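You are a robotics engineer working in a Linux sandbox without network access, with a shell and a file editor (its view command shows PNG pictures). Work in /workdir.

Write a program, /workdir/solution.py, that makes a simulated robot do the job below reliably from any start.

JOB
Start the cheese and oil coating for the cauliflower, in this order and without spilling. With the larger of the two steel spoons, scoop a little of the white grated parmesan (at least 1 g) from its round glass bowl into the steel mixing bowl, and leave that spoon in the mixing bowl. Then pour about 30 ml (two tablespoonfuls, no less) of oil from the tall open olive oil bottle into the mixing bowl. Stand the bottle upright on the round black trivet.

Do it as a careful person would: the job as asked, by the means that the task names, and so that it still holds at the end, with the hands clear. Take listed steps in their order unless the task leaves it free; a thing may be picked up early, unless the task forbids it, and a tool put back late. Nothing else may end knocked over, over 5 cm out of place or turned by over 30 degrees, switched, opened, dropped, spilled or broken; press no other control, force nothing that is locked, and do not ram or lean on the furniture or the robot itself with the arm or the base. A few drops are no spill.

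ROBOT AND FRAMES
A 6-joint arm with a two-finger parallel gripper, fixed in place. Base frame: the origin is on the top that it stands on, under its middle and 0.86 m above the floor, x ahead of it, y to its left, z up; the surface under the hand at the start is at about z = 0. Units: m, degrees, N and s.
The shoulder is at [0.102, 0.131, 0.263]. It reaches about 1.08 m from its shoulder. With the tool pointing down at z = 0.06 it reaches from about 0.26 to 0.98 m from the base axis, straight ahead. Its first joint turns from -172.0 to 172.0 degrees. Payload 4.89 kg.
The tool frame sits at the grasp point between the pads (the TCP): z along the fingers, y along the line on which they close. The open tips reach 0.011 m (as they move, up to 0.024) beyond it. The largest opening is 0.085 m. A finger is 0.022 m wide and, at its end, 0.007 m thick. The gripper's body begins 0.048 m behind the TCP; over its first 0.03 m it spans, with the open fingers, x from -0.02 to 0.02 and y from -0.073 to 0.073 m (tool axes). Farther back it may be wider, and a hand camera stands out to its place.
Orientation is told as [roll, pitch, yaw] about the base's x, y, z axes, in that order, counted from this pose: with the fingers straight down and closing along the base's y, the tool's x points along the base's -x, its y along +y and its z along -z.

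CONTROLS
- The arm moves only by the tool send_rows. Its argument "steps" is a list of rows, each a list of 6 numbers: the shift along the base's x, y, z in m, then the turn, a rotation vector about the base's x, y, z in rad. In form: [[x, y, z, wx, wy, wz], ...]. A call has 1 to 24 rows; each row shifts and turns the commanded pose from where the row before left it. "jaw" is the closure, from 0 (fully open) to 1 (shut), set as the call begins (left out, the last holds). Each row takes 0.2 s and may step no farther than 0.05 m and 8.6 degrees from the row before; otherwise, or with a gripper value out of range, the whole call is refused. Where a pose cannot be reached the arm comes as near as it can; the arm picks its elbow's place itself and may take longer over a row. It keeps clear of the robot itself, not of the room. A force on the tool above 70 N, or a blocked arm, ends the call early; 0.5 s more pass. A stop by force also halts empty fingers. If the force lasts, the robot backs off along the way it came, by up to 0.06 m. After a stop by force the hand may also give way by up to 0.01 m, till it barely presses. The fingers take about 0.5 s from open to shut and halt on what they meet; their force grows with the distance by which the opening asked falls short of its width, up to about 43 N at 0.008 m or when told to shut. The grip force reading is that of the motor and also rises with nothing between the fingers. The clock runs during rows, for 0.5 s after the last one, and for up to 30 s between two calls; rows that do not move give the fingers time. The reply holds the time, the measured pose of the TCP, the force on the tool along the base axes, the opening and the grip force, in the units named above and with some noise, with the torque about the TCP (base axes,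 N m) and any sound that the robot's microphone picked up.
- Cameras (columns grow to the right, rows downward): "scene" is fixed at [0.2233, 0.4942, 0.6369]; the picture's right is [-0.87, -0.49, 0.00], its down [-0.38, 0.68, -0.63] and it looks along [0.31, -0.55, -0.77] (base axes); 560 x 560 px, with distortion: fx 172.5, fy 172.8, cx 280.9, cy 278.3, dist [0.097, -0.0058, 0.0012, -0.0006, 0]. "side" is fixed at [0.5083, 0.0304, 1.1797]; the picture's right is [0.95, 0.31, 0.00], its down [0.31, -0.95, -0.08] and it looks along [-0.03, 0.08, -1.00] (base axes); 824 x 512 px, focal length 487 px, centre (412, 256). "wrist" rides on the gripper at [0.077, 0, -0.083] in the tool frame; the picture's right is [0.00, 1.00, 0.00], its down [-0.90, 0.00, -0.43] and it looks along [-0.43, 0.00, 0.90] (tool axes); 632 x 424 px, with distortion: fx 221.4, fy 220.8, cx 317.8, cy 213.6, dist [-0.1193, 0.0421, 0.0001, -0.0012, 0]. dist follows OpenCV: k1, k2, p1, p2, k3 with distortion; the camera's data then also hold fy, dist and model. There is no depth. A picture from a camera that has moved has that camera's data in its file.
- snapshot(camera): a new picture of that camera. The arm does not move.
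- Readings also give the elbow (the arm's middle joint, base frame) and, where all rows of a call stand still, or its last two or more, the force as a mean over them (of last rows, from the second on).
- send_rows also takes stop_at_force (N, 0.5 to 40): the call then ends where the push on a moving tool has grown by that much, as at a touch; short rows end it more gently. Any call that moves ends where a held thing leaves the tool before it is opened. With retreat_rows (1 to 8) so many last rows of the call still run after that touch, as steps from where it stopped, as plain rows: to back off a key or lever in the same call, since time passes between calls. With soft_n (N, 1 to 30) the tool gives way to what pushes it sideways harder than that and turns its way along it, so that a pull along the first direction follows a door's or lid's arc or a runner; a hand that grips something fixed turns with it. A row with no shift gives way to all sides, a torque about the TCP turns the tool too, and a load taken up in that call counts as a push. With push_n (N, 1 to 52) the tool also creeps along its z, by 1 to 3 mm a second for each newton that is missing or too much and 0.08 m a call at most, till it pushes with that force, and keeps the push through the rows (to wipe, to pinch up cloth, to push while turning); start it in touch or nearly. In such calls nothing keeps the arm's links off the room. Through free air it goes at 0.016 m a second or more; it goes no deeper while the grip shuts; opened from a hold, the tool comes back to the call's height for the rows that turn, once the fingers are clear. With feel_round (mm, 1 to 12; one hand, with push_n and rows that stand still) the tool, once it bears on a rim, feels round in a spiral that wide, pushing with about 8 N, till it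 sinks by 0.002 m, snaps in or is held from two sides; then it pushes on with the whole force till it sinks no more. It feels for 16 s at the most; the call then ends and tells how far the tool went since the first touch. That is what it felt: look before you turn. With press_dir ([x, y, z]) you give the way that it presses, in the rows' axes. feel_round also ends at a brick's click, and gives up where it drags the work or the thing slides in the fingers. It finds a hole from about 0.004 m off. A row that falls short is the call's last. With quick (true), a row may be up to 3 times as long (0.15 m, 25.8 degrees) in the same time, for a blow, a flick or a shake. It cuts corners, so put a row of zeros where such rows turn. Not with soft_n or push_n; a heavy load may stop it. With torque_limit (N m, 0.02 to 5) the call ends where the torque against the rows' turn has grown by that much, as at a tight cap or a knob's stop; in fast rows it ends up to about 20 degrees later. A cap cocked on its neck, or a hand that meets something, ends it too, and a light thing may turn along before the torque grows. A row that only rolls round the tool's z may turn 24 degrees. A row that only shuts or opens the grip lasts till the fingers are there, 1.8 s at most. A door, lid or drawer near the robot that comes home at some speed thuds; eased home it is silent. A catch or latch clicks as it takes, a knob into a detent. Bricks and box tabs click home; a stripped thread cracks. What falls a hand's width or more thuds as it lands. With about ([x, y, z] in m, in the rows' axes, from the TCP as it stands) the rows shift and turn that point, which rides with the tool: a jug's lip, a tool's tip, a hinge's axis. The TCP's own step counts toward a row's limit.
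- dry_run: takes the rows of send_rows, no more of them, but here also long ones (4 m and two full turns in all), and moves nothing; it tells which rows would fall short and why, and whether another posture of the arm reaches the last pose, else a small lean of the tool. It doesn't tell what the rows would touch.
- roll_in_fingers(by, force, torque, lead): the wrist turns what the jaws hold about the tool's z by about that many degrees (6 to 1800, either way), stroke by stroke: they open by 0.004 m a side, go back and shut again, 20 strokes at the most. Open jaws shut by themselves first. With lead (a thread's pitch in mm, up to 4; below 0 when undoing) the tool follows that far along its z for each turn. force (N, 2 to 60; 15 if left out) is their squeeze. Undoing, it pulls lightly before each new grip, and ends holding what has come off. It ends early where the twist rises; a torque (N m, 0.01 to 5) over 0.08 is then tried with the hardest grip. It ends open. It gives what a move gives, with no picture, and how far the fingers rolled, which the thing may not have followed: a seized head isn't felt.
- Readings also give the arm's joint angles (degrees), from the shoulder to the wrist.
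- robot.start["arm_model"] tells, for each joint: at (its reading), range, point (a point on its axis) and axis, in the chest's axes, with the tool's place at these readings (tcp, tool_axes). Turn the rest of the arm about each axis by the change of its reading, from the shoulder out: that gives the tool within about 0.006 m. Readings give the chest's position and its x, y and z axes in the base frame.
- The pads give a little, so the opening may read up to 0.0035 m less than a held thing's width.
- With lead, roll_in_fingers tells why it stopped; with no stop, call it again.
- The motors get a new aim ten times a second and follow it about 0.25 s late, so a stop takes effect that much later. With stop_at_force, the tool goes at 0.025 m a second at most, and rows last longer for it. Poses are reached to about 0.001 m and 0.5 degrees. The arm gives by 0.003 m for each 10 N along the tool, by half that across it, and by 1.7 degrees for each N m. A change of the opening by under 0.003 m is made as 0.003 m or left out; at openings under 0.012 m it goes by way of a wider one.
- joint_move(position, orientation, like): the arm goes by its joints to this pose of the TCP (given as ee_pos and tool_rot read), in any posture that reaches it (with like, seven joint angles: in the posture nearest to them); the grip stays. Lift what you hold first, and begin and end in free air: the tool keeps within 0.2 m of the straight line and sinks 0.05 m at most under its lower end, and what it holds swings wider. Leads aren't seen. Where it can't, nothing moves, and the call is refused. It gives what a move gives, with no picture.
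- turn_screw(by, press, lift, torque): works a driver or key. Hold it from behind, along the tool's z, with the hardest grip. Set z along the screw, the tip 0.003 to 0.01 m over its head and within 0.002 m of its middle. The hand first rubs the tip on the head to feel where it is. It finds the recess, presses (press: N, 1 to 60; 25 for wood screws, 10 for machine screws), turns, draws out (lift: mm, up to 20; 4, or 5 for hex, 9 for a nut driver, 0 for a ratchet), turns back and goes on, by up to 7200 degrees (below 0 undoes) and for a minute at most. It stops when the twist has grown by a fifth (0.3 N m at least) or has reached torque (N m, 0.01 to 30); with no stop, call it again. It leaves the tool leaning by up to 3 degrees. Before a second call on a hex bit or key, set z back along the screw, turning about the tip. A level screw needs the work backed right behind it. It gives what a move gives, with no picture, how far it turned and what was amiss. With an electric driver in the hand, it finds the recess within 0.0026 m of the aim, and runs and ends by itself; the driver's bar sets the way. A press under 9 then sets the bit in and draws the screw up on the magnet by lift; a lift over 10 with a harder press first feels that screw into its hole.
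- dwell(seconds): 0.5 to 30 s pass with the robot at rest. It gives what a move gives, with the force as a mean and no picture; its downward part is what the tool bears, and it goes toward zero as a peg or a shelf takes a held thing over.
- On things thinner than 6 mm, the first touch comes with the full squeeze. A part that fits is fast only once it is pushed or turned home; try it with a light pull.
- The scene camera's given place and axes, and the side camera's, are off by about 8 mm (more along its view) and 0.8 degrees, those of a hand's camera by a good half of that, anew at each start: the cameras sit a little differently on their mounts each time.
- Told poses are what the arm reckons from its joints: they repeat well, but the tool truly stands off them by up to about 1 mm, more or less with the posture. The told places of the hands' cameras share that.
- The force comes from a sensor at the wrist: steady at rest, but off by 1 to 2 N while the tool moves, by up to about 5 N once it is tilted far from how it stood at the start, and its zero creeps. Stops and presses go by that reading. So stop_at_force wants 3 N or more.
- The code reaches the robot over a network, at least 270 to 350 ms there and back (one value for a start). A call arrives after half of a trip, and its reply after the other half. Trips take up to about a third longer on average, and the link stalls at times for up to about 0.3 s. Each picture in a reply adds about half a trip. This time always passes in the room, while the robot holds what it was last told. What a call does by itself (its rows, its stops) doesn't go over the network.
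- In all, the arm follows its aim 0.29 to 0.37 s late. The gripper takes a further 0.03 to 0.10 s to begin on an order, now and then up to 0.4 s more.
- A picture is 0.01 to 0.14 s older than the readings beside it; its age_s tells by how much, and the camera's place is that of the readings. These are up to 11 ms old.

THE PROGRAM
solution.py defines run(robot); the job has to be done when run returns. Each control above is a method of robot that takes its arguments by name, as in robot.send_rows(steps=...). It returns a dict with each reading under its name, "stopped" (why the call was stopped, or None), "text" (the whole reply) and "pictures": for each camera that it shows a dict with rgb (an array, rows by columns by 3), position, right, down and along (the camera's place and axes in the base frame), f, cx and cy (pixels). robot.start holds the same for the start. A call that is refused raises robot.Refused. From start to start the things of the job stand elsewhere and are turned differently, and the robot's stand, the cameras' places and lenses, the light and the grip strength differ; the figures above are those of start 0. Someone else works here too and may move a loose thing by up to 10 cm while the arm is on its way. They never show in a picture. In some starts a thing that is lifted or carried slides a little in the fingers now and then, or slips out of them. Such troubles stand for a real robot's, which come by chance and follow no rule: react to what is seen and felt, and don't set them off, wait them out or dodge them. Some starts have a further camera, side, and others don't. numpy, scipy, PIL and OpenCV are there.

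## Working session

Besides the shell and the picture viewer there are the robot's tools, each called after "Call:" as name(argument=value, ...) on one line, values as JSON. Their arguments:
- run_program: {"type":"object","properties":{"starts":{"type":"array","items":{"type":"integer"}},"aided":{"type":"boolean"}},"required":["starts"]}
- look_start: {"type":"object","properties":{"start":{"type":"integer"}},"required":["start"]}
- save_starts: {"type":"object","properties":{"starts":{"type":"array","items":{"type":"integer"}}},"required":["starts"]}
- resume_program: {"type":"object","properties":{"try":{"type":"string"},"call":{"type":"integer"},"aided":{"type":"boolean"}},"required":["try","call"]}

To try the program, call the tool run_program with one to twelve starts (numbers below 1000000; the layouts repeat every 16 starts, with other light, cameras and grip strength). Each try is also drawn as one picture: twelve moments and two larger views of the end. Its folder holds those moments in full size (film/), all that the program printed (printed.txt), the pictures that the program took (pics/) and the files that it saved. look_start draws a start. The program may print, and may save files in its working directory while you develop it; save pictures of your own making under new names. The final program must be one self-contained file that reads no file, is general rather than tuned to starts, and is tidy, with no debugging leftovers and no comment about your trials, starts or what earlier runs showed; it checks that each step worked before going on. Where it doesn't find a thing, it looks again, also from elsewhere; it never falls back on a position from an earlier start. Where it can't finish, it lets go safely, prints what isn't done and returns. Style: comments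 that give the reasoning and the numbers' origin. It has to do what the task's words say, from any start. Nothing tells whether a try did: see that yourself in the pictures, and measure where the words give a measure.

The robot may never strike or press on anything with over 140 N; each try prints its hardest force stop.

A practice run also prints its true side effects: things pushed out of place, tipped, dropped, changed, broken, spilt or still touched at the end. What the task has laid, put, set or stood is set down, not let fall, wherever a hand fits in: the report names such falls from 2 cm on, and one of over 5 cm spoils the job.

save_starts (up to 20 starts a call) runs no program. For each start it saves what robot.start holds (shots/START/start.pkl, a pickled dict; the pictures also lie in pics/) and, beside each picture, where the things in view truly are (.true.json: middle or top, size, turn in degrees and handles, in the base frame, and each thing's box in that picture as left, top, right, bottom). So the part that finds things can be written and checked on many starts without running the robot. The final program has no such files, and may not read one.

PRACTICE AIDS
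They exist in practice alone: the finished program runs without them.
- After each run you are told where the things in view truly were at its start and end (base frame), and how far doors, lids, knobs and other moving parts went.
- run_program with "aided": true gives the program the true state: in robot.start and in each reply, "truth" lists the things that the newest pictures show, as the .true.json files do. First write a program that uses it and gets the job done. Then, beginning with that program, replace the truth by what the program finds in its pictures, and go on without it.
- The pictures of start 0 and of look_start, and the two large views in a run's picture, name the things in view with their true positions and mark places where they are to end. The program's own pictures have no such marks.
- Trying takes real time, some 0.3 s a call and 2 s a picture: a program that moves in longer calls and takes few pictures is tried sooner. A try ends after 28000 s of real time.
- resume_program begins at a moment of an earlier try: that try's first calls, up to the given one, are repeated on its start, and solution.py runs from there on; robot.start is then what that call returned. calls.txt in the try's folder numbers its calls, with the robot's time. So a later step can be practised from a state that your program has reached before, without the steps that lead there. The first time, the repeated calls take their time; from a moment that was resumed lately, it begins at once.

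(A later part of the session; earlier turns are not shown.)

```bash
cd /workdir; cat dev/p1_arm.py
```

```text
import cv2
import numpy as np
from scipy.optimize import least_squares, minimize
from scipy.spatial.transform import Rotation


class Trouble(Exception):
    """A step did not work out; the message says what was seen or felt."""


# ---------------------------------------------------------------- geometry

X, Y, UP = np.eye(3)
TOOL_AT_ZERO = np.diag([-1.0, 1.0, -1.0])     # the tool's axes where tool_rot reads 0, 0, 0


def sin(degrees):
    return np.sin(np.radians(degrees))


def cos(degrees):
    return np.cos(np.radians(degrees))


def wrap(degrees, period=360.0):
    return (degrees + period / 2) % period - period / 2


def heading(azimuth):
    return np.stack([cos(azimuth), sin(azimuth), np.zeros(np.shape(azimuth))], -1)


def azimuth_of(vector):
    return np.degrees(np.arctan2(vector[1], vector[0]))


def flat(point):
    return np.array([point[0], point[1], 0.0])


def turn(axis, degrees):
    return Rotation.from_rotvec(np.radians(degrees) * np.asarray(axis, float)).as_matrix()


def pose(position, axes):
    T = np.eye(4)
    T[:3, :3], T[:3, 3] = axes, position
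    return T


def shifted(T, by):
    return pose(T[:3, 3] + by, T[:3, :3])


def apply(T, points):
    return points @ T[:3, :3].T + T[:3, 3]


def step_between(A, B):
    """Shift (m) and rotation vector (rad) that lead from pose A to pose B, in base axes."""
    return B[:3, 3] - A[:3, 3], Rotation.from_matrix(B[:3, :3] @ A[:3, :3].T).as_rotvec()


def apart(A, B):
    """Distance (m) and angle (degrees) between two poses."""
    shift, spin = step_between(A, B)
    return np.linalg.norm(shift), np.degrees(np.linalg.norm(spin))


def blend(A, B, share):
    shift, spin = step_between(A, B)
    return pose(A[:3, 3] + share * shift, Rotation.from_rotvec(share * spin).as_matrix() @ A[:3, :3])


def line(A, B, count=6):
    return [blend(A, B, share) for share in np.linspace(0, 1, count)]


def fingers_down(azimuth, lean=0.0):
    """Tool axes with the fingers leaning toward the azimuth and the camera on the far side from it."""
    return turn(UP, azimuth) @ turn(Y, -lean) @ TOOL_AT_ZERO


def fingers_level(azimuth):
    """Tool axes with the fingers level along the azimuth, closing sideways, the camera on top."""
    ahead = heading(azimuth)
    return np.column_stack([UP, np.cross(ahead, UP), ahead])


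# ---------------------------------------------------------------- the arm

# Link lengths and joint ranges as arm_model gives them (its third joint is a dummy).
SHOULDER = np.array([0.06, 0.0, 0.263])
UPPER_ARM, FOREARM, WRIST_SIDE, WRIST_DROP, HAND = 0.425, 0.392, 0.134, 0.100, 0.242
JOINT_RANGE = np.array([[-170, 170], [-95, 112], [2, 164], [-66, 273], [-170, 170], [-175, 175]])
# The wrist has two postures. With level fingers the usual one hangs the forearm's end 0.1 m
# under the tool, in the table; the flipped one carries it 0.1 m above.
USUAL, FLIPPED = 1, -1
CAMERA = np.array([0.077, 0.0, -0.083])       # tool frame, from the robot's description
CAMERA_LEAN = 25.5                            # degrees from the tool's z toward the fingers
FULL_OPENING = 0.085
TIP_REACH = 0.024                             # nearly shut finger tips beyond the TCP
CLUTTER = 0.05                                # dishes and utensils on the table are lower than this


def joints_for(T, posture):
    """The six joint angles for a tool pose, or None where it is out of reach or near a limit."""
    z = T[:3, 2]
    wrist = T[:3, 3] - HAND * z - SHOULDER
    radius = np.hypot(wrist[0], wrist[1])
    if radius < WRIST_SIDE + 0.05:
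        return None
    base = azimuth_of(wrist) - np.degrees(np.arcsin(WRIST_SIDE / radius))
    ahead, left = heading(base), heading(base + 90)
    bend = posture * np.degrees(np.arccos(np.clip(z @ left, -1, 1)))
    if not 14 < abs(bend) < 166:              # a stretched wrist is singular
        return None
    swing = np.degrees(np.arctan2(-posture * z[2], posture * z @ ahead))
    drop = sin(swing) * ahead + cos(swing) * UP
    end = wrist - WRIST_SIDE * left - WRIST_DROP * drop
    stretch = (end @ end - UPPER_ARM ** 2 - FOREARM ** 2) / (2 * UPPER_ARM * FOREARM)
    if abs(stretch) > cos(12):                # so is a stretched elbow
        return None
    elbow = np.degrees(np.arccos(stretch))
    lift = np.degrees(np.arctan2(end @ ahead, end[2])
                      - np.arctan2(FOREARM * sin(elbow), UPPER_ARM + FOREARM * cos(elbow)))
    middle = JOINT_RANGE[3].mean()
    q = np.array([wrap(base), lift, elbow, middle + wrap(lift + elbow + 90 - swing - middle), bend,
                  np.degrees(np.arctan2(T[:3, 0] @ np.cross(drop, z), -T[:3, 0] @ drop))])
    return q if np.all(q > JOINT_RANGE[:, 0] + 4) and np.all(q < JOINT_RANGE[:, 1] - 4) else None


def links(q):
    """The tool's pose for six joint angles, and balls (x, y, z, radius) that wrap forearm and wrist."""
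    ahead, left = heading(q[0]), heading(q[0] + 90)
    elbow = SHOULDER + UPPER_ARM * (sin(q[1]) * ahead + cos(q[1]) * UP)
    end = elbow + FOREARM * (sin(q[1] + q[2]) * ahead + cos(q[1] + q[2]) * UP)
    swing = q[1] + q[2] - q[3] + 90
    drop = sin(swing) * ahead + cos(swing) * UP
    z = sin(q[4]) * (cos(swing) * ahead - sin(swing) * UP) + cos(q[4]) * left
    x = -cos(q[5]) * drop + sin(q[5]) * np.cross(drop, z)
    knee = end + WRIST_SIDE * left
    wrist = knee + WRIST_DROP * drop
    # The housings are 0.08 m thick and their caps stand 0.06 m beyond the axes' crossings.
    centres = [end + share * (elbow - end) for share in (0.15, 0.3, 0.5)]
    centres += [end - 0.025 * left, end + 0.06 * left, knee - 0.025 * drop, knee + 0.04 * drop]
    centres += [wrist + along * z for along in (-0.025, 0.03, 0.08, 0.125)]
    return (pose(wrist + HAND * z, np.column_stack([x, np.cross(z, x), z])),
            np.column_stack([centres, np.full(len(centres), 0.05)]))


def hand_balls(opening):
    """Balls in the tool frame that wrap palm, knuckles and camera, but not the pads."""
    wide = 0.030 + 0.3 * opening              # the knuckles reach 0.073 m when fully open
    return np.array([[0, 0, -0.082, 0.042], [0, wide, -0.04, 0.022], [0, -wide, -0.04, 0.022],
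                     [*CAMERA, 0.026], [0.045, 0, -0.105, 0.025]])


def clearance(balls, posts, floor=CLUTTER):
    """Least gap between balls and the floor height or upright cylinders (x, y, radius, height)."""
    gap = np.min(balls[:, 2] - balls[:, 3]) - floor
    for x, y, radius, height in posts:
        aside = np.maximum(np.hypot(balls[:, 0] - x, balls[:, 1] - y) - radius, 0)
        gap = min(gap, np.min(np.hypot(aside, np.maximum(balls[:, 2] - height, 0)) - balls[:, 3]))
    return gap


def carried(T, balls):
    return np.column_stack([apply(T, balls[:, :3]), balls[:, 3]])


class Arm:
    """Keeps the commanded pose and turns paths of tool poses into calls of send_rows."""

    def __init__(self, robot):
        self.robot = robot
        self.note(robot.start)
        self.aim = self.tool.copy()

    def note(self, reply):
        self.reply = reply
        axes = Rotation.from_euler('xyz', reply['tool_rot'], degrees=True).as_matrix() @ TOOL_AT_ZERO
        self.tool = pose(reply['ee_pos'], axes)
        self.joints = np.delete(reply['joint angles'], 2)
        self.posture = USUAL if self.joints[4] > 0 else FLIPPED
        self.gap = reply['finger_gap']
        return reply

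    def send(self, poses, **options):
        """One call with a row for each pose. Tells whether it ran through and the tool arrived."""
        rows = [np.concatenate(step_between(A, B)).tolist() for A, B in zip([self.aim] + poses, poses)]
        stopped = self.note(self.robot.send_rows(steps=rows, **options))['stopped']
        distance, angle = apart(self.tool, poses[-1])
        arrived = not stopped and distance < 0.008 and angle < 3
        self.aim = (poses[-1] if arrived else self.tool).copy()
        return arrived

    def follow(self, path, speed=0.2, spin=38.0, **options):
        """Pass through the poses at up to speed (m/s) and spin (degrees/s).

        The arm rests between calls, so each call eases in and out by itself.
        """
        path = [self.aim] + list(path)
        spans = np.array([apart(A, B) for A, B in zip(path, path[1:])]) / [speed, spin]
        clock = np.concatenate([[0], np.cumsum(spans.max(1) + 1e-6)])
        calls = int(np.ceil(clock[-1] / 4.2))             # 24 rows of 0.2 s, less the easing
        for call in range(calls):
            count = int(np.ceil(clock[-1] / calls / 0.2)) + 2
            pace = np.minimum(np.minimum(np.arange(count), np.arange(count)[::-1]) + 1, 3)
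            times = (call + np.cumsum(pace) / pace.sum()) * clock[-1] / calls
            places = np.interp(times, clock, np.arange(len(path)))
            starts = np.minimum(places.astype(int), len(path) - 2)
            if not self.send([blend(path[i], path[i + 1], at - i) for i, at in zip(starts, places)], **options):
                return False
        return True

    def go(self, path, speed=0.2, spin=38.0, **options):
        if not self.follow(path, speed, spin, **options):
            raise Trouble(f"the arm did not arrive ({self.reply['stopped'] or 'it fell short'})")

    def grip(self, opening):
        """Set the fingers; an opening of 0 squeezes with all their force."""
        self.send([self.aim] * 2, jaw=float(np.clip(1 - opening / FULL_OPENING, 0, 1)))

    def change_posture(self, T, posture):
        angles = np.degrees(Rotation.from_matrix(T[:3, :3] @ TOOL_AT_ZERO.T).as_euler('xyz'))
        self.note(self.robot.joint_move(position=T[:3, 3].tolist(), orientation=angles.tolist(),
                                        like=np.insert(joints_for(T, posture), 2, 0).tolist()))
        arrived = apart(self.tool, T)[0] < 0.008 and self.posture == posture
        self.aim = (T if arrived else self.tool).copy()
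        if not arrived:
            raise Trouble('the wrist did not turn over')

    def bearing(self, seconds=0.5):
        """Mean upward force on the resting tool. Its zero jumps with each move, so only changes count."""
        return self.note(self.robot.dwell(seconds=seconds))['mean force'][2]

    def swing_to(self, T):
        """The tool's path when all joints turn evenly; it cannot wind up a joint or cross the base."""
        start, goal = joints_for(self.aim, self.posture), joints_for(T, self.posture)
        if goal is None:
            return None
        start = self.joints if start is None else start
        count = 2 + int(np.abs(goal - start).max() / 5)
        return [links(q)[0] for q in np.linspace(start, goal, count)[1:-1]] + [T]


def viewpoint(target, azimuth, distance, slant):
    """Tool pose whose camera faces the target along the azimuth, slant degrees off straight down."""
    axes = fingers_down(azimuth, slant - CAMERA_LEAN)
    sight = sin(slant) * heading(azimuth) - cos(slant) * UP
    return pose(target - distance * sight - axes @ CAMERA, axes)
```

```bash
cd /workdir; cat dev/wrap.py dev/vis0.py dev/e9.py dev/mos.py
```

```text
# ---- DEV WRAPPER
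import builtins, pickle, time as _time, warnings
warnings.filterwarnings('ignore')
np.set_printoptions(precision=4, suppress=True, linewidth=200)
_L = open('log.txt', 'w'); _T0 = _time.time()
def log(*a): builtins.print(*a, file=_L, flush=True)
def print(*a): log('PRINT', *a); builtins.print(*a)
class _Proxy:
    def __init__(s, r): s._r = r; s.start = r.start; s.Refused = r.Refused; s.n = 0; s.last = r.start; s.tag = ''; s.truth = {}; s._t(r.start)
    def _t(s, rep):
        for t in rep.get('truth', []): s.truth[t['name']] = t
    def __getattr__(s, name):
        f = getattr(s._r, name)
        def g(**k):
            s.n += 1
            try: rep = f(**k)
            except s._r.Refused as e:
                log('#%d %s REFUSED %s' % (s.n, name, e)); raise
            s._t(rep)
            if name == 'snapshot':
                d = dict(rep); d['last'] = {a: b for a, b in s.last.items() if a not in ('pictures', 'truth')}; d['tag'] = s.tag
                pickle.dump(d, open('v%03d%s.pkl' % (s.n, s.tag), 'wb')); log('#%d snap %s' % (s.n, s.tag))
            elif 'ee_pos' in rep:
                s.last = rep
                log('#%d %s%s t=%.1f real=%d p=%s q=%s F=%s gap=%s %s %s' % (s.n, name, len(k['steps']) if 'steps' in k else '', rep['time'], _time.time() - _T0, rep['ee_pos'], [int(x) for x in rep['joint angles']], rep.get('mean force', rep['force']), rep['finger_gap'], rep['stopped'] or '', rep.get('sound', '')))
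            return rep
        return g
_run = run
def run(robot):
    global PROXY
    PROXY = _Proxy(robot); _run(PROXY)
import pickle, cv2, numpy as np, sys
from scipy.spatial.transform import Rotation as Rot
from scipy.optimize import least_squares
np.set_printoptions(precision=4, suppress=True, linewidth=160)
class View:
    mount = np.zeros(6)
    def __init__(s, pic):
        s.rgb = pic['rgb']
        s.R0 = Rot.from_matrix(np.c_[pic['right'], pic['down'], pic['along']]).as_matrix(); s.p0 = np.array(pic['position'], float)
        s.f = np.array([pic['f'], pic.get('fy', pic['f'])]); s.c = np.array([pic['cx'], pic['cy']]); s.k = np.array(pic.get('dist', np.zeros(5)), float)
    def place(s, m=None):
        m = View.mount if m is None else m
        return s.p0 + s.R0 @ m[:3], s.R0 @ Rot.from_rotvec(m[3:]).as_matrix()
    def pix(s, P):
        p, R = s.place(); q = (P - p) @ R
        z = np.maximum(q[..., 2], 1e-3); x, y = q[..., 0] / z, q[..., 1] / z; r = x * x + y * y
        k1, k2, p1, p2, k3 = s.k; g = 1 + r * (k1 + r * (k2 + r * k3))
        u = x * g + 2 * p1 * x * y + p2 * (r + 2 * x * x); v = y * g + p1 * (r + 2 * y * y) + 2 * p2 * x * y
        return np.clip(np.stack([u, v], -1) * s.f + s.c + OFF, -1e4, 1e4)
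    def sample(s, img, P):
        uv = s.pix(P).astype(np.float32)
        return cv2.remap(img, uv[..., 0], uv[..., 1], cv2.INTER_CUBIC)
OFF = 0.
def load(f):
    d = pickle.load(open(f, 'rb')); v = View(d['pictures']['wrist']); v.T = d.get('T'); v.truth = {t['name']: t for t in d.get('truth', [])}; return v
def grid(o, ex, ey, nx, ny):
    return o + np.arange(nx)[None, :, None] * ex + np.arange(ny)[:, None, None] * ey
def hand_mask(shape):
    m = np.full(shape[:2], 255, np.uint8)
    cv2.fillPoly(m, [np.array([[0, 424], [0, 370], [90, 305], [150, 290], [195, 235], [255, 235], [250, 300], [225, 360], [405, 360], [385, 300], [370, 235], [435, 235], [480, 290], [540, 305], [632, 370], [632, 424]])], 0)
    m[:3] = m[-3:] = 0; m[:, :3] = m[:, -3:] = 0
    return m
def ties(views, step=0.0015):
    out = []
    c = np.mean([v.p0 for v in views], 0); n = int(1.5 / step)
    o = np.array([c[0] - 0.75, c[1] - 0.75, 0]); G = grid(o, np.array([step, 0, 0]), np.array([0, step, 0]), n, n)
    ims = []
    for v in views:
        g = np.log(v.rgb.astype(np.float32).mean(2) + 10)
        im = v.sample(g, G); im = cv2.GaussianBlur(im, (0, 0), 1.2) - cv2.GaussianBlur(im, (0, 0), 6)
        p, R = v.place()
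        ok = (v.sample(hand_mask(g.shape), G) > 250) & (np.linalg.norm(G[..., :2] - p[:2], axis=2) < 1.3 * p[2])
        ims.append((np.tanh(im / 0.05), cv2.erode(ok.astype(np.uint8), np.ones((49, 49)))))
    h, s = 16, 10
    for i in range(len(views)):
        for j in range(i):
            (A, ma), (B, mb) = ims[i], ims[j]
            ys, xs = np.nonzero((ma & mb)[::24, ::24])
            for y, x in zip(ys * 24, xs * 24):
                if min(x, y) < h + s or max(x, y) >= n - h - s: continue
                r = cv2.matchTemplate(B[y - h - s:y + h + s + 1, x - h - s:x + h + s + 1], A[y - h:y + h + 1, x - h:x + h + 1], cv2.TM_CCOEFF_NORMED)
                _, best, _, (u, w) = cv2.minMaxLoc(r)
                if best < 0.5 or not (0 < u < 2 * s and 0 < w < 2 * s): continue
                Hm = np.array([[r[w, u + 1] + r[w, u - 1] - 2 * best, 0], [0, r[w + 1, u] + r[w - 1, u] - 2 * best]])
                Hm[0, 1] = Hm[1, 0] = (r[w + 1, u + 1] + r[w - 1, u - 1] - r[w + 1, u - 1] - r[w - 1, u + 1]) / 4
                if np.linalg.eigvalsh(Hm)[1] > -0.02: continue
                d = np.array([u - s, w - s]) - np.linalg.solve(Hm, [(r[w, u + 1] - r[w, u - 1]) / 2, (r[w + 1, u] - r[w - 1, u]) / 2])
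                P, Q = G[y, x], G[y, x] + np.r_[d * step, 0]
                (pi, Ri), (pj, Rj) = views[i].place(), views[j].place()
                out.append((i, j, (P - pi) @ Ri, (Q - pj) @ Rj))
    return out
def calibrate(views):
    for it in range(2):
        t = ties(views)
        I, J, a, b = (np.array(x) for x in zip(*t))
        def res(m):
            p, R = (np.array(x) for x in zip(*[v.place(m) for v in views]))
            def hit(k, d):
                d = np.einsum('nij,nj->ni', R[k], d); return p[k, :2] - d[:, :2] * (p[k, 2] / d[:, 2])[:, None]
            return (hit(I, a) - hit(J, b)).ravel() * 1000
        m = View.mount
        for sc in (3, 1, 0.5): m = least_squares(res, m, loss='cauchy', f_scale=sc, x_scale=0.01).x
        View.mount = m; r = np.linalg.norm(res(m).reshape(-1, 2), axis=1)
        print(len(t), 'inl', (r < 1).sum(), 'med', np.median(r), m[:3] * 1000, np.degrees(m[3:]))
def run(robot):
    a = Arm(robot); tr = robot.truth
    def snap(tag): robot.tag = '_' + tag; robot.snapshot(camera='wrist')
    def c(n): return flat(tr[n]['centre'])
    def posts(): return [(*c('olive oil bottle')[:2], 0.045, 0.29), (*c('small mixing bowl')[:2], 0.08, 0.08)]
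    def ok(T, post=USUAL):
        q = joints_for(T, post)
        return q is not None and clearance(np.vstack([links(q)[1], carried(T, hand_balls(0.085))]), posts()) > 0.02
    def visit(cands, tag):
        for T in cands:
            if ok(T, a.posture):
                p = a.swing_to(T)
                if all(ok(x, a.posture) for x in p):
                    a.follow(p); snap(tag); return True
                U = shifted(a.aim, UP * max(0, 0.37 - a.aim[2, 3]))
                if ok(U, a.posture): a.follow([U])
                p = a.swing_to(T)
                if all(ok(x, a.posture) for x in p):
                    a.follow(p); snap(tag); return True
        log('no view', tag)
    a.follow([shifted(a.aim, UP * (0.45 - a.aim[2, 3]))])
    S = [(-70, 0.42, 0.56, 28), (-42, 0.48, 0.50, 38), (-14, 0.36, 0.58, 26), (14, 0.48, 0.50, 38), (42, 0.36, 0.54, 24), (70, 0.36, 0.52, 20)]
    if a.joints[0] > -20: S = S[::-1]
    for az, r, z, sl in S:
        visit([viewpoint(r * heading(az) + z * UP, az, 0, sl)], 'survey')
    b = c('olive oil bottle'); rad = azimuth_of(b - SHOULDER)
    for d in (-40, 0, 40):
        visit([viewpoint(b + 0.1 * UP, rad + d * k, dist, sl) for k in (1, 0.75) for dist, sl in ((0.43, 40), (0.48, 46), (0.55, 52))], 'bottle')
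    for n, dist in (('trivet', 0.35), ('spoon', 0.33), ('spoon', 0.24), ('small mixing bowl', 0.33), ('parmesan bowl', 0.26)):
        p = c(n); r = azimuth_of(p - SHOULDER) + (0 if dist != 0.24 else 70)
        visit([viewpoint(p, r + d, dist + e, sl) for e in (0, 0.1) for sl in (8, 20, 30) for d in (0, -35, 35, -70, -140)], n.split()[0])
    b = c('olive oil bottle'); az = rad + wrap(tr['olive oil bottle']['yaw'] - rad, 90)
    a.follow(a.swing_to(pose(0.55 * heading(rad) + 0.45 * UP, fingers_down(rad))))
    a.change_posture(pose(0.65 * heading(rad) + 0.45 * UP, fingers_level(rad)), FLIPPED)
    for back, z, d in ((0.2, 0.22, 12), (0.13, 0.16, 0)):
        visit([pose(b - back * heading(az + d) + z * UP, fingers_level(az + d))], 'level')
    T = pose(b + 0.125 * UP, fingers_level(az))
    a.follow([shifted(T, -0.06 * heading(az) + 0.01 * UP), T], 0.1); snap('grasp')
import sys,pickle,cv2,numpy as np
def load(f):
    if f.endswith('.pkl'):
        d=pickle.load(open(f,'rb')); p=d['pictures'] if 'pictures' in d else {'a':d}
        p=p.get('wrist') or list(p.values())[0]
        return p['rgb'][:,:,::-1].copy()
    return cv2.imread(f)
def mosaic(ims,cols,sc=1,names=None):
    ims=[cv2.resize(i,None,fx=sc,fy=sc,interpolation=cv2.INTER_AREA if sc<1 else cv2.INTER_CUBIC) for i in ims]
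    h=max(i.shape[0] for i in ims);w=max(i.shape[1] for i in ims)
    ims=[cv2.copyMakeBorder(i,0,h-i.shape[0],0,w-i.shape[1],0) for i in ims]
    if names:
        for i,n in zip(ims,names): cv2.putText(i,n,(3,14),0,0.45,(0,255,255),1)
    while len(ims)%cols: ims.append(np.zeros_like(ims[0]))
    return np.vstack([np.hstack(ims[i:i+cols]) for i in range(0,len(ims),cols)])
if __name__=='__main__':
    cols=int(sys.argv[1]); sc=float(sys.argv[2]); fs=sys.argv[3:]
    cv2.imwrite('/workdir/pics/m.png',mosaic([load(f) for f in fs],cols,sc,[f.replace('runs/','').replace('pics/','')[:-4] for f in fs]))
```

```bash
cd /workdir; cat dev/p1_arm.py dev/e9.py dev/wrap.py > solution.py; grep -l "no view" runs/012*/log.txt; grep "no view" runs/012*/log.txt; ls runs/012_start100; python3 dev/mos.py 3 0.85 runs/012_start100/v*survey.pkl runs/012_start100/v*bottle.pkl
```

```text
calls.txt
film
film.png
log.txt
pics
printed.txt
solution.py
v003_survey.pkl
v005_survey.pkl
v007_survey.pkl
v009_survey.pkl
v011_survey.pkl
v013_survey.pkl
v015_bottle.pkl
v017_bottle.pkl
v019_bottle.pkl
v021_trivet.pkl
v023_spoon.pkl
v025_spoon.pkl
v027_small.pkl
v029_parmesan.pkl
v033_level.pkl
v035_level.pkl
v037_grasp.pkl
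```

View /workdir/pics/m.png

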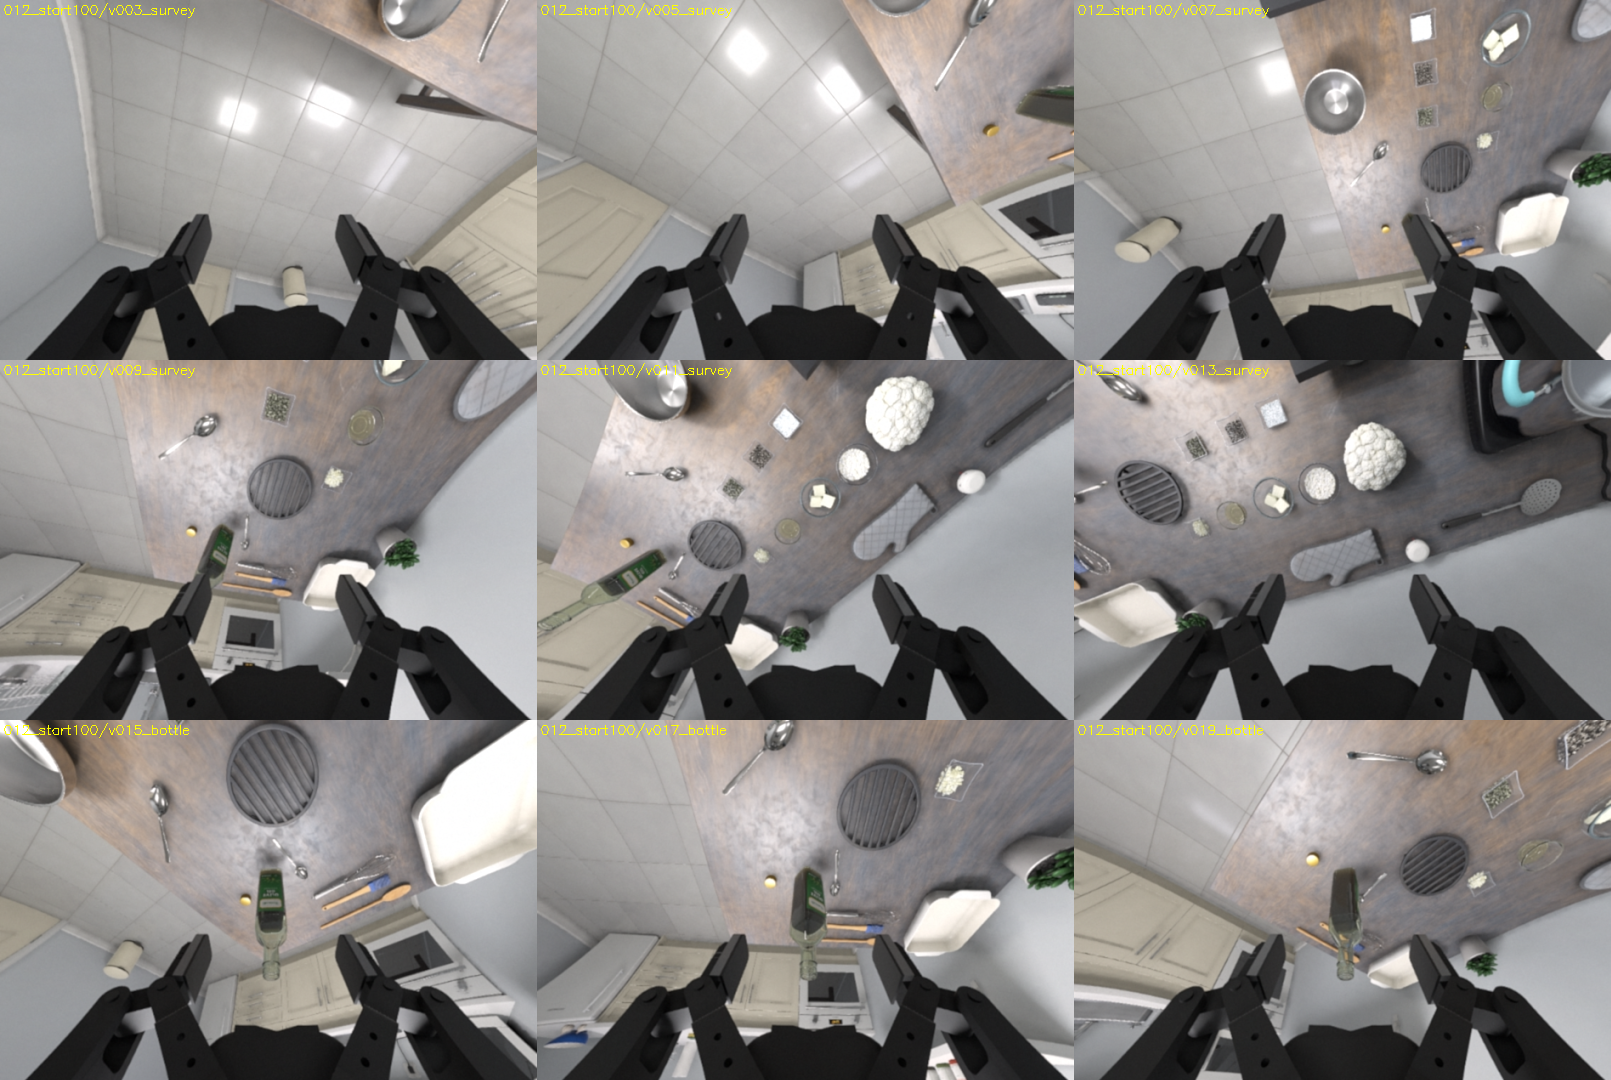

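Call:
run_program(starts=[108,109,110,111,112,113,114,115], aided=true)

```text
start 108: the program ran to its end; ended at 73 s after 38 calls; force stops 0; side effects: none; picture: runs/013_start108/film.png
truly, at the start (base frame, m): spoon middle [0.68, 0.001, 0.009], turned -23.0 degrees; parmesan bowl middle [0.188, 0.353, 0.022], turned 1.0 degrees; small mixing bowl middle [0.391, -0.103, 0.039], turned 122.0 degrees; olive oil bottle middle [0.852, 0.194, 0.144], turned -104.0 degrees; trivet middle [0.66, 0.19, 0.009], turned 0.0 degrees; glass oil cup middle [0.451, 0.328, 0.022], turned 0.0 degrees; butter pat middle [0.335, 0.332, 0.016]; butter bowl middle [0.319, 0.33, 0.021], turned 0.0 degrees; butter pat middle [0.311, 0.354, 0.022]; butter pat middle [0.307, 0.319, 0.011]; pepper dish middle [0.348, 0.138, 0.012], turned 0.0 degrees; seasoning dish middle [0.468, 0.132, 0.012], turned -1.0 degrees; garlic dish middle [0.587, 0.326, 0.012], turned -3.0 degrees; salt dish middle [0.24, 0.14, 0.012], turned -1.0 degrees; oven glove middle [0.239, 0.571, 0.014], turned 2.0 degrees; cauliflower middle [0.045, 0.326, 0.052], turned 0.0 degrees
truly, at the end (base frame, m): spoon middle [0.68, 0.001, 0.009], turned -23.0 degrees; parmesan bowl middle [0.188, 0.353, 0.022], turned 1.0 degrees; small mixing bowl middle [0.391, -0.103, 0.039], turned 122.0 degrees; olive oil bottle middle [0.852, 0.194, 0.144], turned -104.0 degrees; trivet middle [0.66, 0.19, 0.009], turned 0.0 degrees; teaspoon middle [0.83, 0.125, 0.007], turned 4.0 degrees; whisk middle [0.965, 0.23, 0.023], turned 92.0 degrees; pastry brush middle [1.035, 0.22, 0.006], turned 88.0 degrees; lid middle [0.86, -0.05, 0.01], turned 0.0 degrees; wooden spoon middle [1.105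, 0.22, 0.008], turned 91.0 degrees; garlic dish middle [0.587, 0.326, 0.012], turned -3.0 degrees; baking dish middle [0.975, 0.515, 0.028], turned 3.0 degrees; seasoning dish middle [0.468, 0.132, 0.012], turned -1.0 degrees; potted succulent middle [0.716, 0.598, 0.071], turned 0.0 degrees; glass oil cup middle [0.451, 0.328, 0.022], turned 0.0 degrees
truly, parts that move: dial turns from 0 (shut) to 355 (open) degrees: 0 at the start, 0 to 0 on the way, 0 at the end

start 109: the program ran to its end; ended at 73 s after 37 calls; force stops 0; side effects: none; picture: runs/013_start109/film.png
truly, at the start (base frame, m): spoon middle [0.357, -0.52, 0.009], turned -136.0 degrees; parmesan bowl middle [0.386, 0.109, 0.022], turned -42.0 degrees; small mixing bowl middle [0.208, -0.311, 0.039], turned 166.0 degrees; olive oil bottle middle [0.751, -0.423, 0.144], turned -43.0 degrees; trivet middle [0.521, -0.364, 0.009], turned 49.0 degrees; butter pat middle [0.47, 0.031, 0.022]; butter bowl middle [0.459, 0.008, 0.021], turned -45.0 degrees; butter pat middle [0.472, -0.002, 0.016]; butter pat middle [0.442, 0.008, 0.011]; glass oil cup middle [0.551, -0.086, 0.022], turned -45.0 degrees; oven glove middle [0.573, 0.235, 0.014], turned -43.0 degrees
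truly, at the end (base frame, m): spoon middle [0.357, -0.52, 0.009], turned -136.0 degrees; parmesan bowl middle [0.386, 0.109, 0.022], turned -42.0 degrees; small mixing bowl middle [0.208, -0.311, 0.039], turned 166.0 degrees; olive oil bottle middle [0.751, -0.423, 0.144], turned -43.0 degrees; trivet middle [0.521, -0.364, 0.009], turned 49.0 degrees; teaspoon middle [0.675, -0.498, 0.007], turned -41.0 degrees; whisk middle [0.845, -0.519, 0.023], turned 47.0 degrees; pastry brush middle [0.888, -0.576, 0.006], turned 43.0 degrees; garlic dish middle [0.645, -0.184, 0.012], turned -47.0 degrees; wooden spoon middle [0.937, -0.625, 0.008], turned 46.0 degrees; lid middle [0.573, -0.643, 0.01], turned -45.0 degrees; baking dish middle [1.054, -0.325, 0.028], turned -42.0 degrees; potted succulent middle [0.929, -0.083, 0.071], turned -45.0 degrees; seasoning dish middle [0.424, -0.238, 0.012], turned -46.0 degrees; glass oil cup middle [0.551, -0.086, 0.022], turned -45.0 degrees
truly, parts that move: dial turns from 0 (shut) to 355 (open) degrees: 0 at the start, 0 to 0 on the way, 0 at the end

start 110: the program ran to its end; ended at 80 s after 38 calls; force stops 0; side effects: none; picture: runs/013_start110/film.png
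truly, at the start (base frame, m): spoon middle [0.688, -0.581, 0.009], turned 139.0 degrees; parmesan bowl middle [0.695, -0.073, 0.022], turned -45.0 degrees; small mixing bowl middle [0.458, -0.516, 0.039], turned -142.0 degrees; olive oil bottle middle [0.719, -0.798, 0.144], turned 115.0 degrees; trivet middle [0.919, -0.509, 0.009], turned -45.0 degrees; salt dish middle [0.587, -0.247, 0.012], turned -46.0 degrees; cauliflower middle [0.581, 0.022, 0.052], turned -45.0 degrees; pepper dish middle [0.662, -0.325, 0.012], turned -45.0 degrees; butter pat middle [0.761, -0.168, 0.011]; butter bowl middle [0.777, -0.168, 0.021], turned -45.0 degrees; butter pat middle [0.788, -0.146, 0.022]; butter pat middle [0.79, -0.178, 0.016]
truly, at the end (base frame, m): spoon middle [0.688, -0.581, 0.009], turned 139.0 degrees; parmesan bowl middle [0.695, -0.073, 0.022], turned -45.0 degrees; small mixing bowl middle [0.458, -0.516, 0.039], turned -142.0 degrees; olive oil bottle middle [0.719, -0.798, 0.144], turned 115.0 degrees; trivet middle [0.919, -0.509, 0.009], turned -45.0 degrees; lid middle [0.891, -0.82, 0.01], turned -45.0 degrees; teaspoon middle [0.994, -0.675, 0.007], turned -41.0 degrees; seasoning dish middle [0.743, -0.415, 0.012], turned -46.0 degrees; whisk middle [1.163, -0.696, 0.023], turned 47.0 degrees
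truly, parts that move: dial turns from 0 (shut) to 355 (open) degrees: 0 at the start, 0 to 0 on the way, 0 at the end

start 111: the program ran to its end; ended at 74 s after 37 calls; force stops 0; side effects: none; picture: runs/013_start111/film.png
truly, at the start (base frame, m): spoon middle [0.603, 0.026, 0.009], turned 27.0 degrees; parmesan bowl middle [0.193, 0.34, 0.022], turned 0.0 degrees; small mixing bowl middle [0.386, -0.054, 0.039], turned -1.0 degrees; olive oil bottle middle [0.863, 0.039, 0.144], turned 17.0 degrees; trivet middle [0.66, 0.19, 0.009], turned 0.0 degrees
truly, at the end (base frame, m): spoon middle [0.603, 0.026, 0.009], turned 27.0 degrees; parmesan bowl middle [0.193, 0.34, 0.022], turned 0.0 degrees; small mixing bowl middle [0.386, -0.054, 0.039], turned -1.0 degrees; olive oil bottle middle [0.863, 0.039, 0.144], turned 17.0 degrees; trivet middle [0.66, 0.19, 0.009], turned 0.0 degrees; lid middle [0.86, -0.05, 0.01], turned 0.0 degrees; teaspoon middle [0.83, 0.125, 0.007], turned 4.0 degrees; whisk middle [0.965, 0.23, 0.023], turned 92.0 degrees; pastry brush middle [1.035, 0.22, 0.006], turned 88.0 degrees; wooden spoon middle [1.105, 0.22, 0.008], turned 91.0 degrees; garlic dish middle [0.587, 0.326, 0.012], turned -3.0 degrees; seasoning dish middle [0.468, 0.132, 0.012], turned -1.0 degrees
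truly, parts that move: dial turns from 0 (shut) to 355 (open) degrees: 0 at the start, 0 to 0 on the way, 0 at the end

start 112: the program ran to its end; ended at 76 s after 37 calls; force stops 0; side effects: none; picture: runs/013_start112/film.png
truly, at the start (base frame, m): spoon middle [0.63, -0.067, 0.009], turned -167.0 degrees; parmesan bowl middle [0.193, 0.34, 0.022], turned 0.0 degrees; small mixing bowl middle [0.411, -0.087, 0.039], turned -88.0 degrees; olive oil bottle middle [0.868, -0.128, 0.144], turned -15.0 degrees; trivet middle [0.65, 0.171, 0.009], turned -89.0 degrees; lid middle [0.86, -0.05, 0.01], turned 0.0 degrees; seasoning dish middle [0.468, 0.132, 0.012], turned -1.0 degrees; teaspoon middle [0.83, 0.125, 0.007], turned 4.0 degrees
truly, at the end (base frame, m): spoon middle [0.63, -0.067, 0.009], turned -167.0 degrees; parmesan bowl middle [0.193, 0.34, 0.022], turned 0.0 degrees; small mixing bowl middle [0.411, -0.087, 0.039], turned -88.0 degrees; olive oil bottle middle [0.868, -0.128, 0.144], turned -15.0 degrees; trivet middle [0.65, 0.171, 0.009], turned -89.0 degrees; lid middle [0.86, -0.05, 0.01], turned 0.0 degrees; teaspoon middle [0.83, 0.125, 0.007], turned 4.0 degrees; whisk middle [0.965, 0.23, 0.023], turned 92.0 degrees; pastry brush middle [1.035, 0.22, 0.006], turned 88.0 degrees
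truly, parts that move: dial turns from 0 (shut) to 355 (open) degrees: 0 at the start, 0 to 0 on the way, 0 at the end

start 113: the program ran to its end; ended at 76 s after 38 calls; force stops 0; side effects: none; picture: runs/013_start113/film.png
truly, at the start (base frame, m): spoon middle [0.376, -0.484, 0.009], turned -54.0 degrees; parmesan bowl middle [0.377, 0.103, 0.022], turned -45.0 degrees; small mixing bowl middle [0.21, -0.305, 0.039], turned -33.0 degrees; olive oil bottle middle [0.659, -0.671, 0.144], turned -125.0 degrees; trivet middle [0.533, -0.329, 0.009], turned -46.0 degrees; seasoning dish middle [0.424, -0.238, 0.012], turned -46.0 degrees; pepper dish middle [0.344, -0.149, 0.012], turned -45.0 degrees; salt dish middle [0.269, -0.071, 0.012], turned -46.0 degrees
truly, at the end (base frame, m): spoon middle [0.376, -0.484, 0.009], turned -54.0 degrees; parmesan bowl middle [0.377, 0.103, 0.022], turned -45.0 degrees; small mixing bowl middle [0.21, -0.305, 0.039], turned -33.0 degrees; olive oil bottle middle [0.659, -0.671, 0.144], turned -125.0 degrees; trivet middle [0.533, -0.329, 0.009], turned -46.0 degrees; lid middle [0.573, -0.643, 0.01], turned -45.0 degrees; teaspoon middle [0.675, -0.498, 0.007], turned -41.0 degrees; whisk middle [0.845, -0.519, 0.023], turned 47.0 degrees; pastry brush middle [0.888, -0.576, 0.006], turned 43.0 degrees; wooden spoon middle [0.937, -0.625, 0.008], turned 46.0 degrees
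truly, parts that move: dial turns from 0 (shut) to 355 (open) degrees: 0 at the start, 0 to 0 on the way, 0 at the end

start 114: the program ran to its end; ended at 77 s after 38 calls; force stops 0; side effects: none; picture: runs/013_start114/film.png
truly, at the start (base frame, m): spoon middle [0.544, -0.626, 0.009], turned -9.0 degrees; parmesan bowl middle [0.624, -0.003, 0.022], turned -45.0 degrees; small mixing bowl middle [0.457, -0.372, 0.039], turned 106.0 degrees; olive oil bottle middle [0.781, -0.69, 0.144], turned 121.0 degrees; trivet middle [0.779, -0.429, 0.009], turned 46.0 degrees; salt dish middle [0.517, -0.177, 0.012], turned -46.0 degrees; pepper dish middle [0.591, -0.255, 0.012], turned -45.0 degrees; cauliflower middle [0.51, 0.092, 0.052], turned -45.0 degrees; butter pat middle [0.69, -0.097, 0.011]; butter bowl middle [0.706, -0.098, 0.021], turned -45.0 degrees; butter pat middle [0.72, -0.108, 0.016]; butter pat middle [0.718, -0.075, 0.022]; seasoning dish middle [0.672, -0.344, 0.012], turned -46.0 degrees
truly, at the end (base frame, m): spoon middle [0.544, -0.626, 0.009], turned -9.0 degrees; parmesan bowl middle [0.624, -0.003, 0.022], turned -45.0 degrees; small mixing bowl middle [0.457, -0.372, 0.039], turned 106.0 degrees; olive oil bottle middle [0.781, -0.69, 0.144], turned 121.0 degrees; trivet middle [0.779, -0.429, 0.009], turned 46.0 degrees; lid middle [0.821, -0.749, 0.01], turned -45.0 degrees; teaspoon middle [0.923, -0.604, 0.007], turned -41.0 degrees; whisk middle [1.093, -0.625, 0.023], turned 47.0 degrees; seasoning dish middle [0.672, -0.344, 0.012], turned -46.0 degrees; pastry brush middle [1.135, -0.682, 0.006], turned 43.0 degrees; garlic dish middle [0.893, -0.29, 0.012], turned -47.0 degrees;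 wooden spoon middle [1.185, -0.731, 0.008], turned 46.0 degrees
truly, parts that move: dial turns from 0 (shut) to 355 (open) degrees: 0 at the start, 0 to 0 on the way, 0 at the end; hot plate dial turns from 0 (shut) to -240 (open) degrees: -0 at the start, -0 to -0 on the way, -0 at the end

start 115: the program ran to its end; ended at 84 s after 40 calls; force stops 0; side effects: none; picture: runs/013_start115/film.png
truly, at the start (base frame, m): spoon middle [0.908, -0.067, 0.009], turned -124.0 degrees; parmesan bowl middle [0.493, 0.39, 0.022], turned 0.0 degrees; small mixing bowl middle [0.658, -0.027, 0.039], turned -74.0 degrees; olive oil bottle middle [1.06, 0.032, 0.144], turned 116.0 degrees; trivet middle [0.916, 0.211, 0.009], turned -99.0 degrees; salt dish middle [0.54, 0.19, 0.012], turned -1.0 degrees; pepper dish middle [0.648, 0.188, 0.012], turned 0.0 degrees
truly, at the end (base frame, m): spoon middle [0.908, -0.067, 0.009], turned -124.0 degrees; parmesan bowl middle [0.493, 0.39, 0.022], turned 0.0 degrees; small mixing bowl middle [0.658, -0.027, 0.039], turned -74.0 degrees; olive oil bottle middle [1.06, 0.032, 0.144], turned 116.0 degrees; trivet middle [0.916, 0.211, 0.009], turned -99.0 degrees; lid middle [1.16, 0.0, 0.01], turned 0.0 degrees; teaspoon middle [1.13, 0.175, 0.007], turned 4.0 degrees; whisk middle [1.265, 0.28, 0.023], turned 92.0 degrees; seasoning dish middle [0.768, 0.182, 0.012], turned -1.0 degrees; pastry brush middle [1.335, 0.27, 0.006], turned 88.0 degrees; garlic dish middle [0.887, 0.376, 0.012], turned -3.0 degrees; wooden spoon middle [1.405, 0.27, 0.008], turned 91.0 degrees
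truly, parts that move: dial turns from 0 (shut) to 355 (open) degrees: 0 at the start, 0 to 0 on the way, 0 at the end
```

```bash
cd /workdir; grep "no view" runs/013*/log.txt; python3 dev/mos.py 4 0.7 runs/01[23]_start*/v*grasp.pkl
```

```text
(no output)
```

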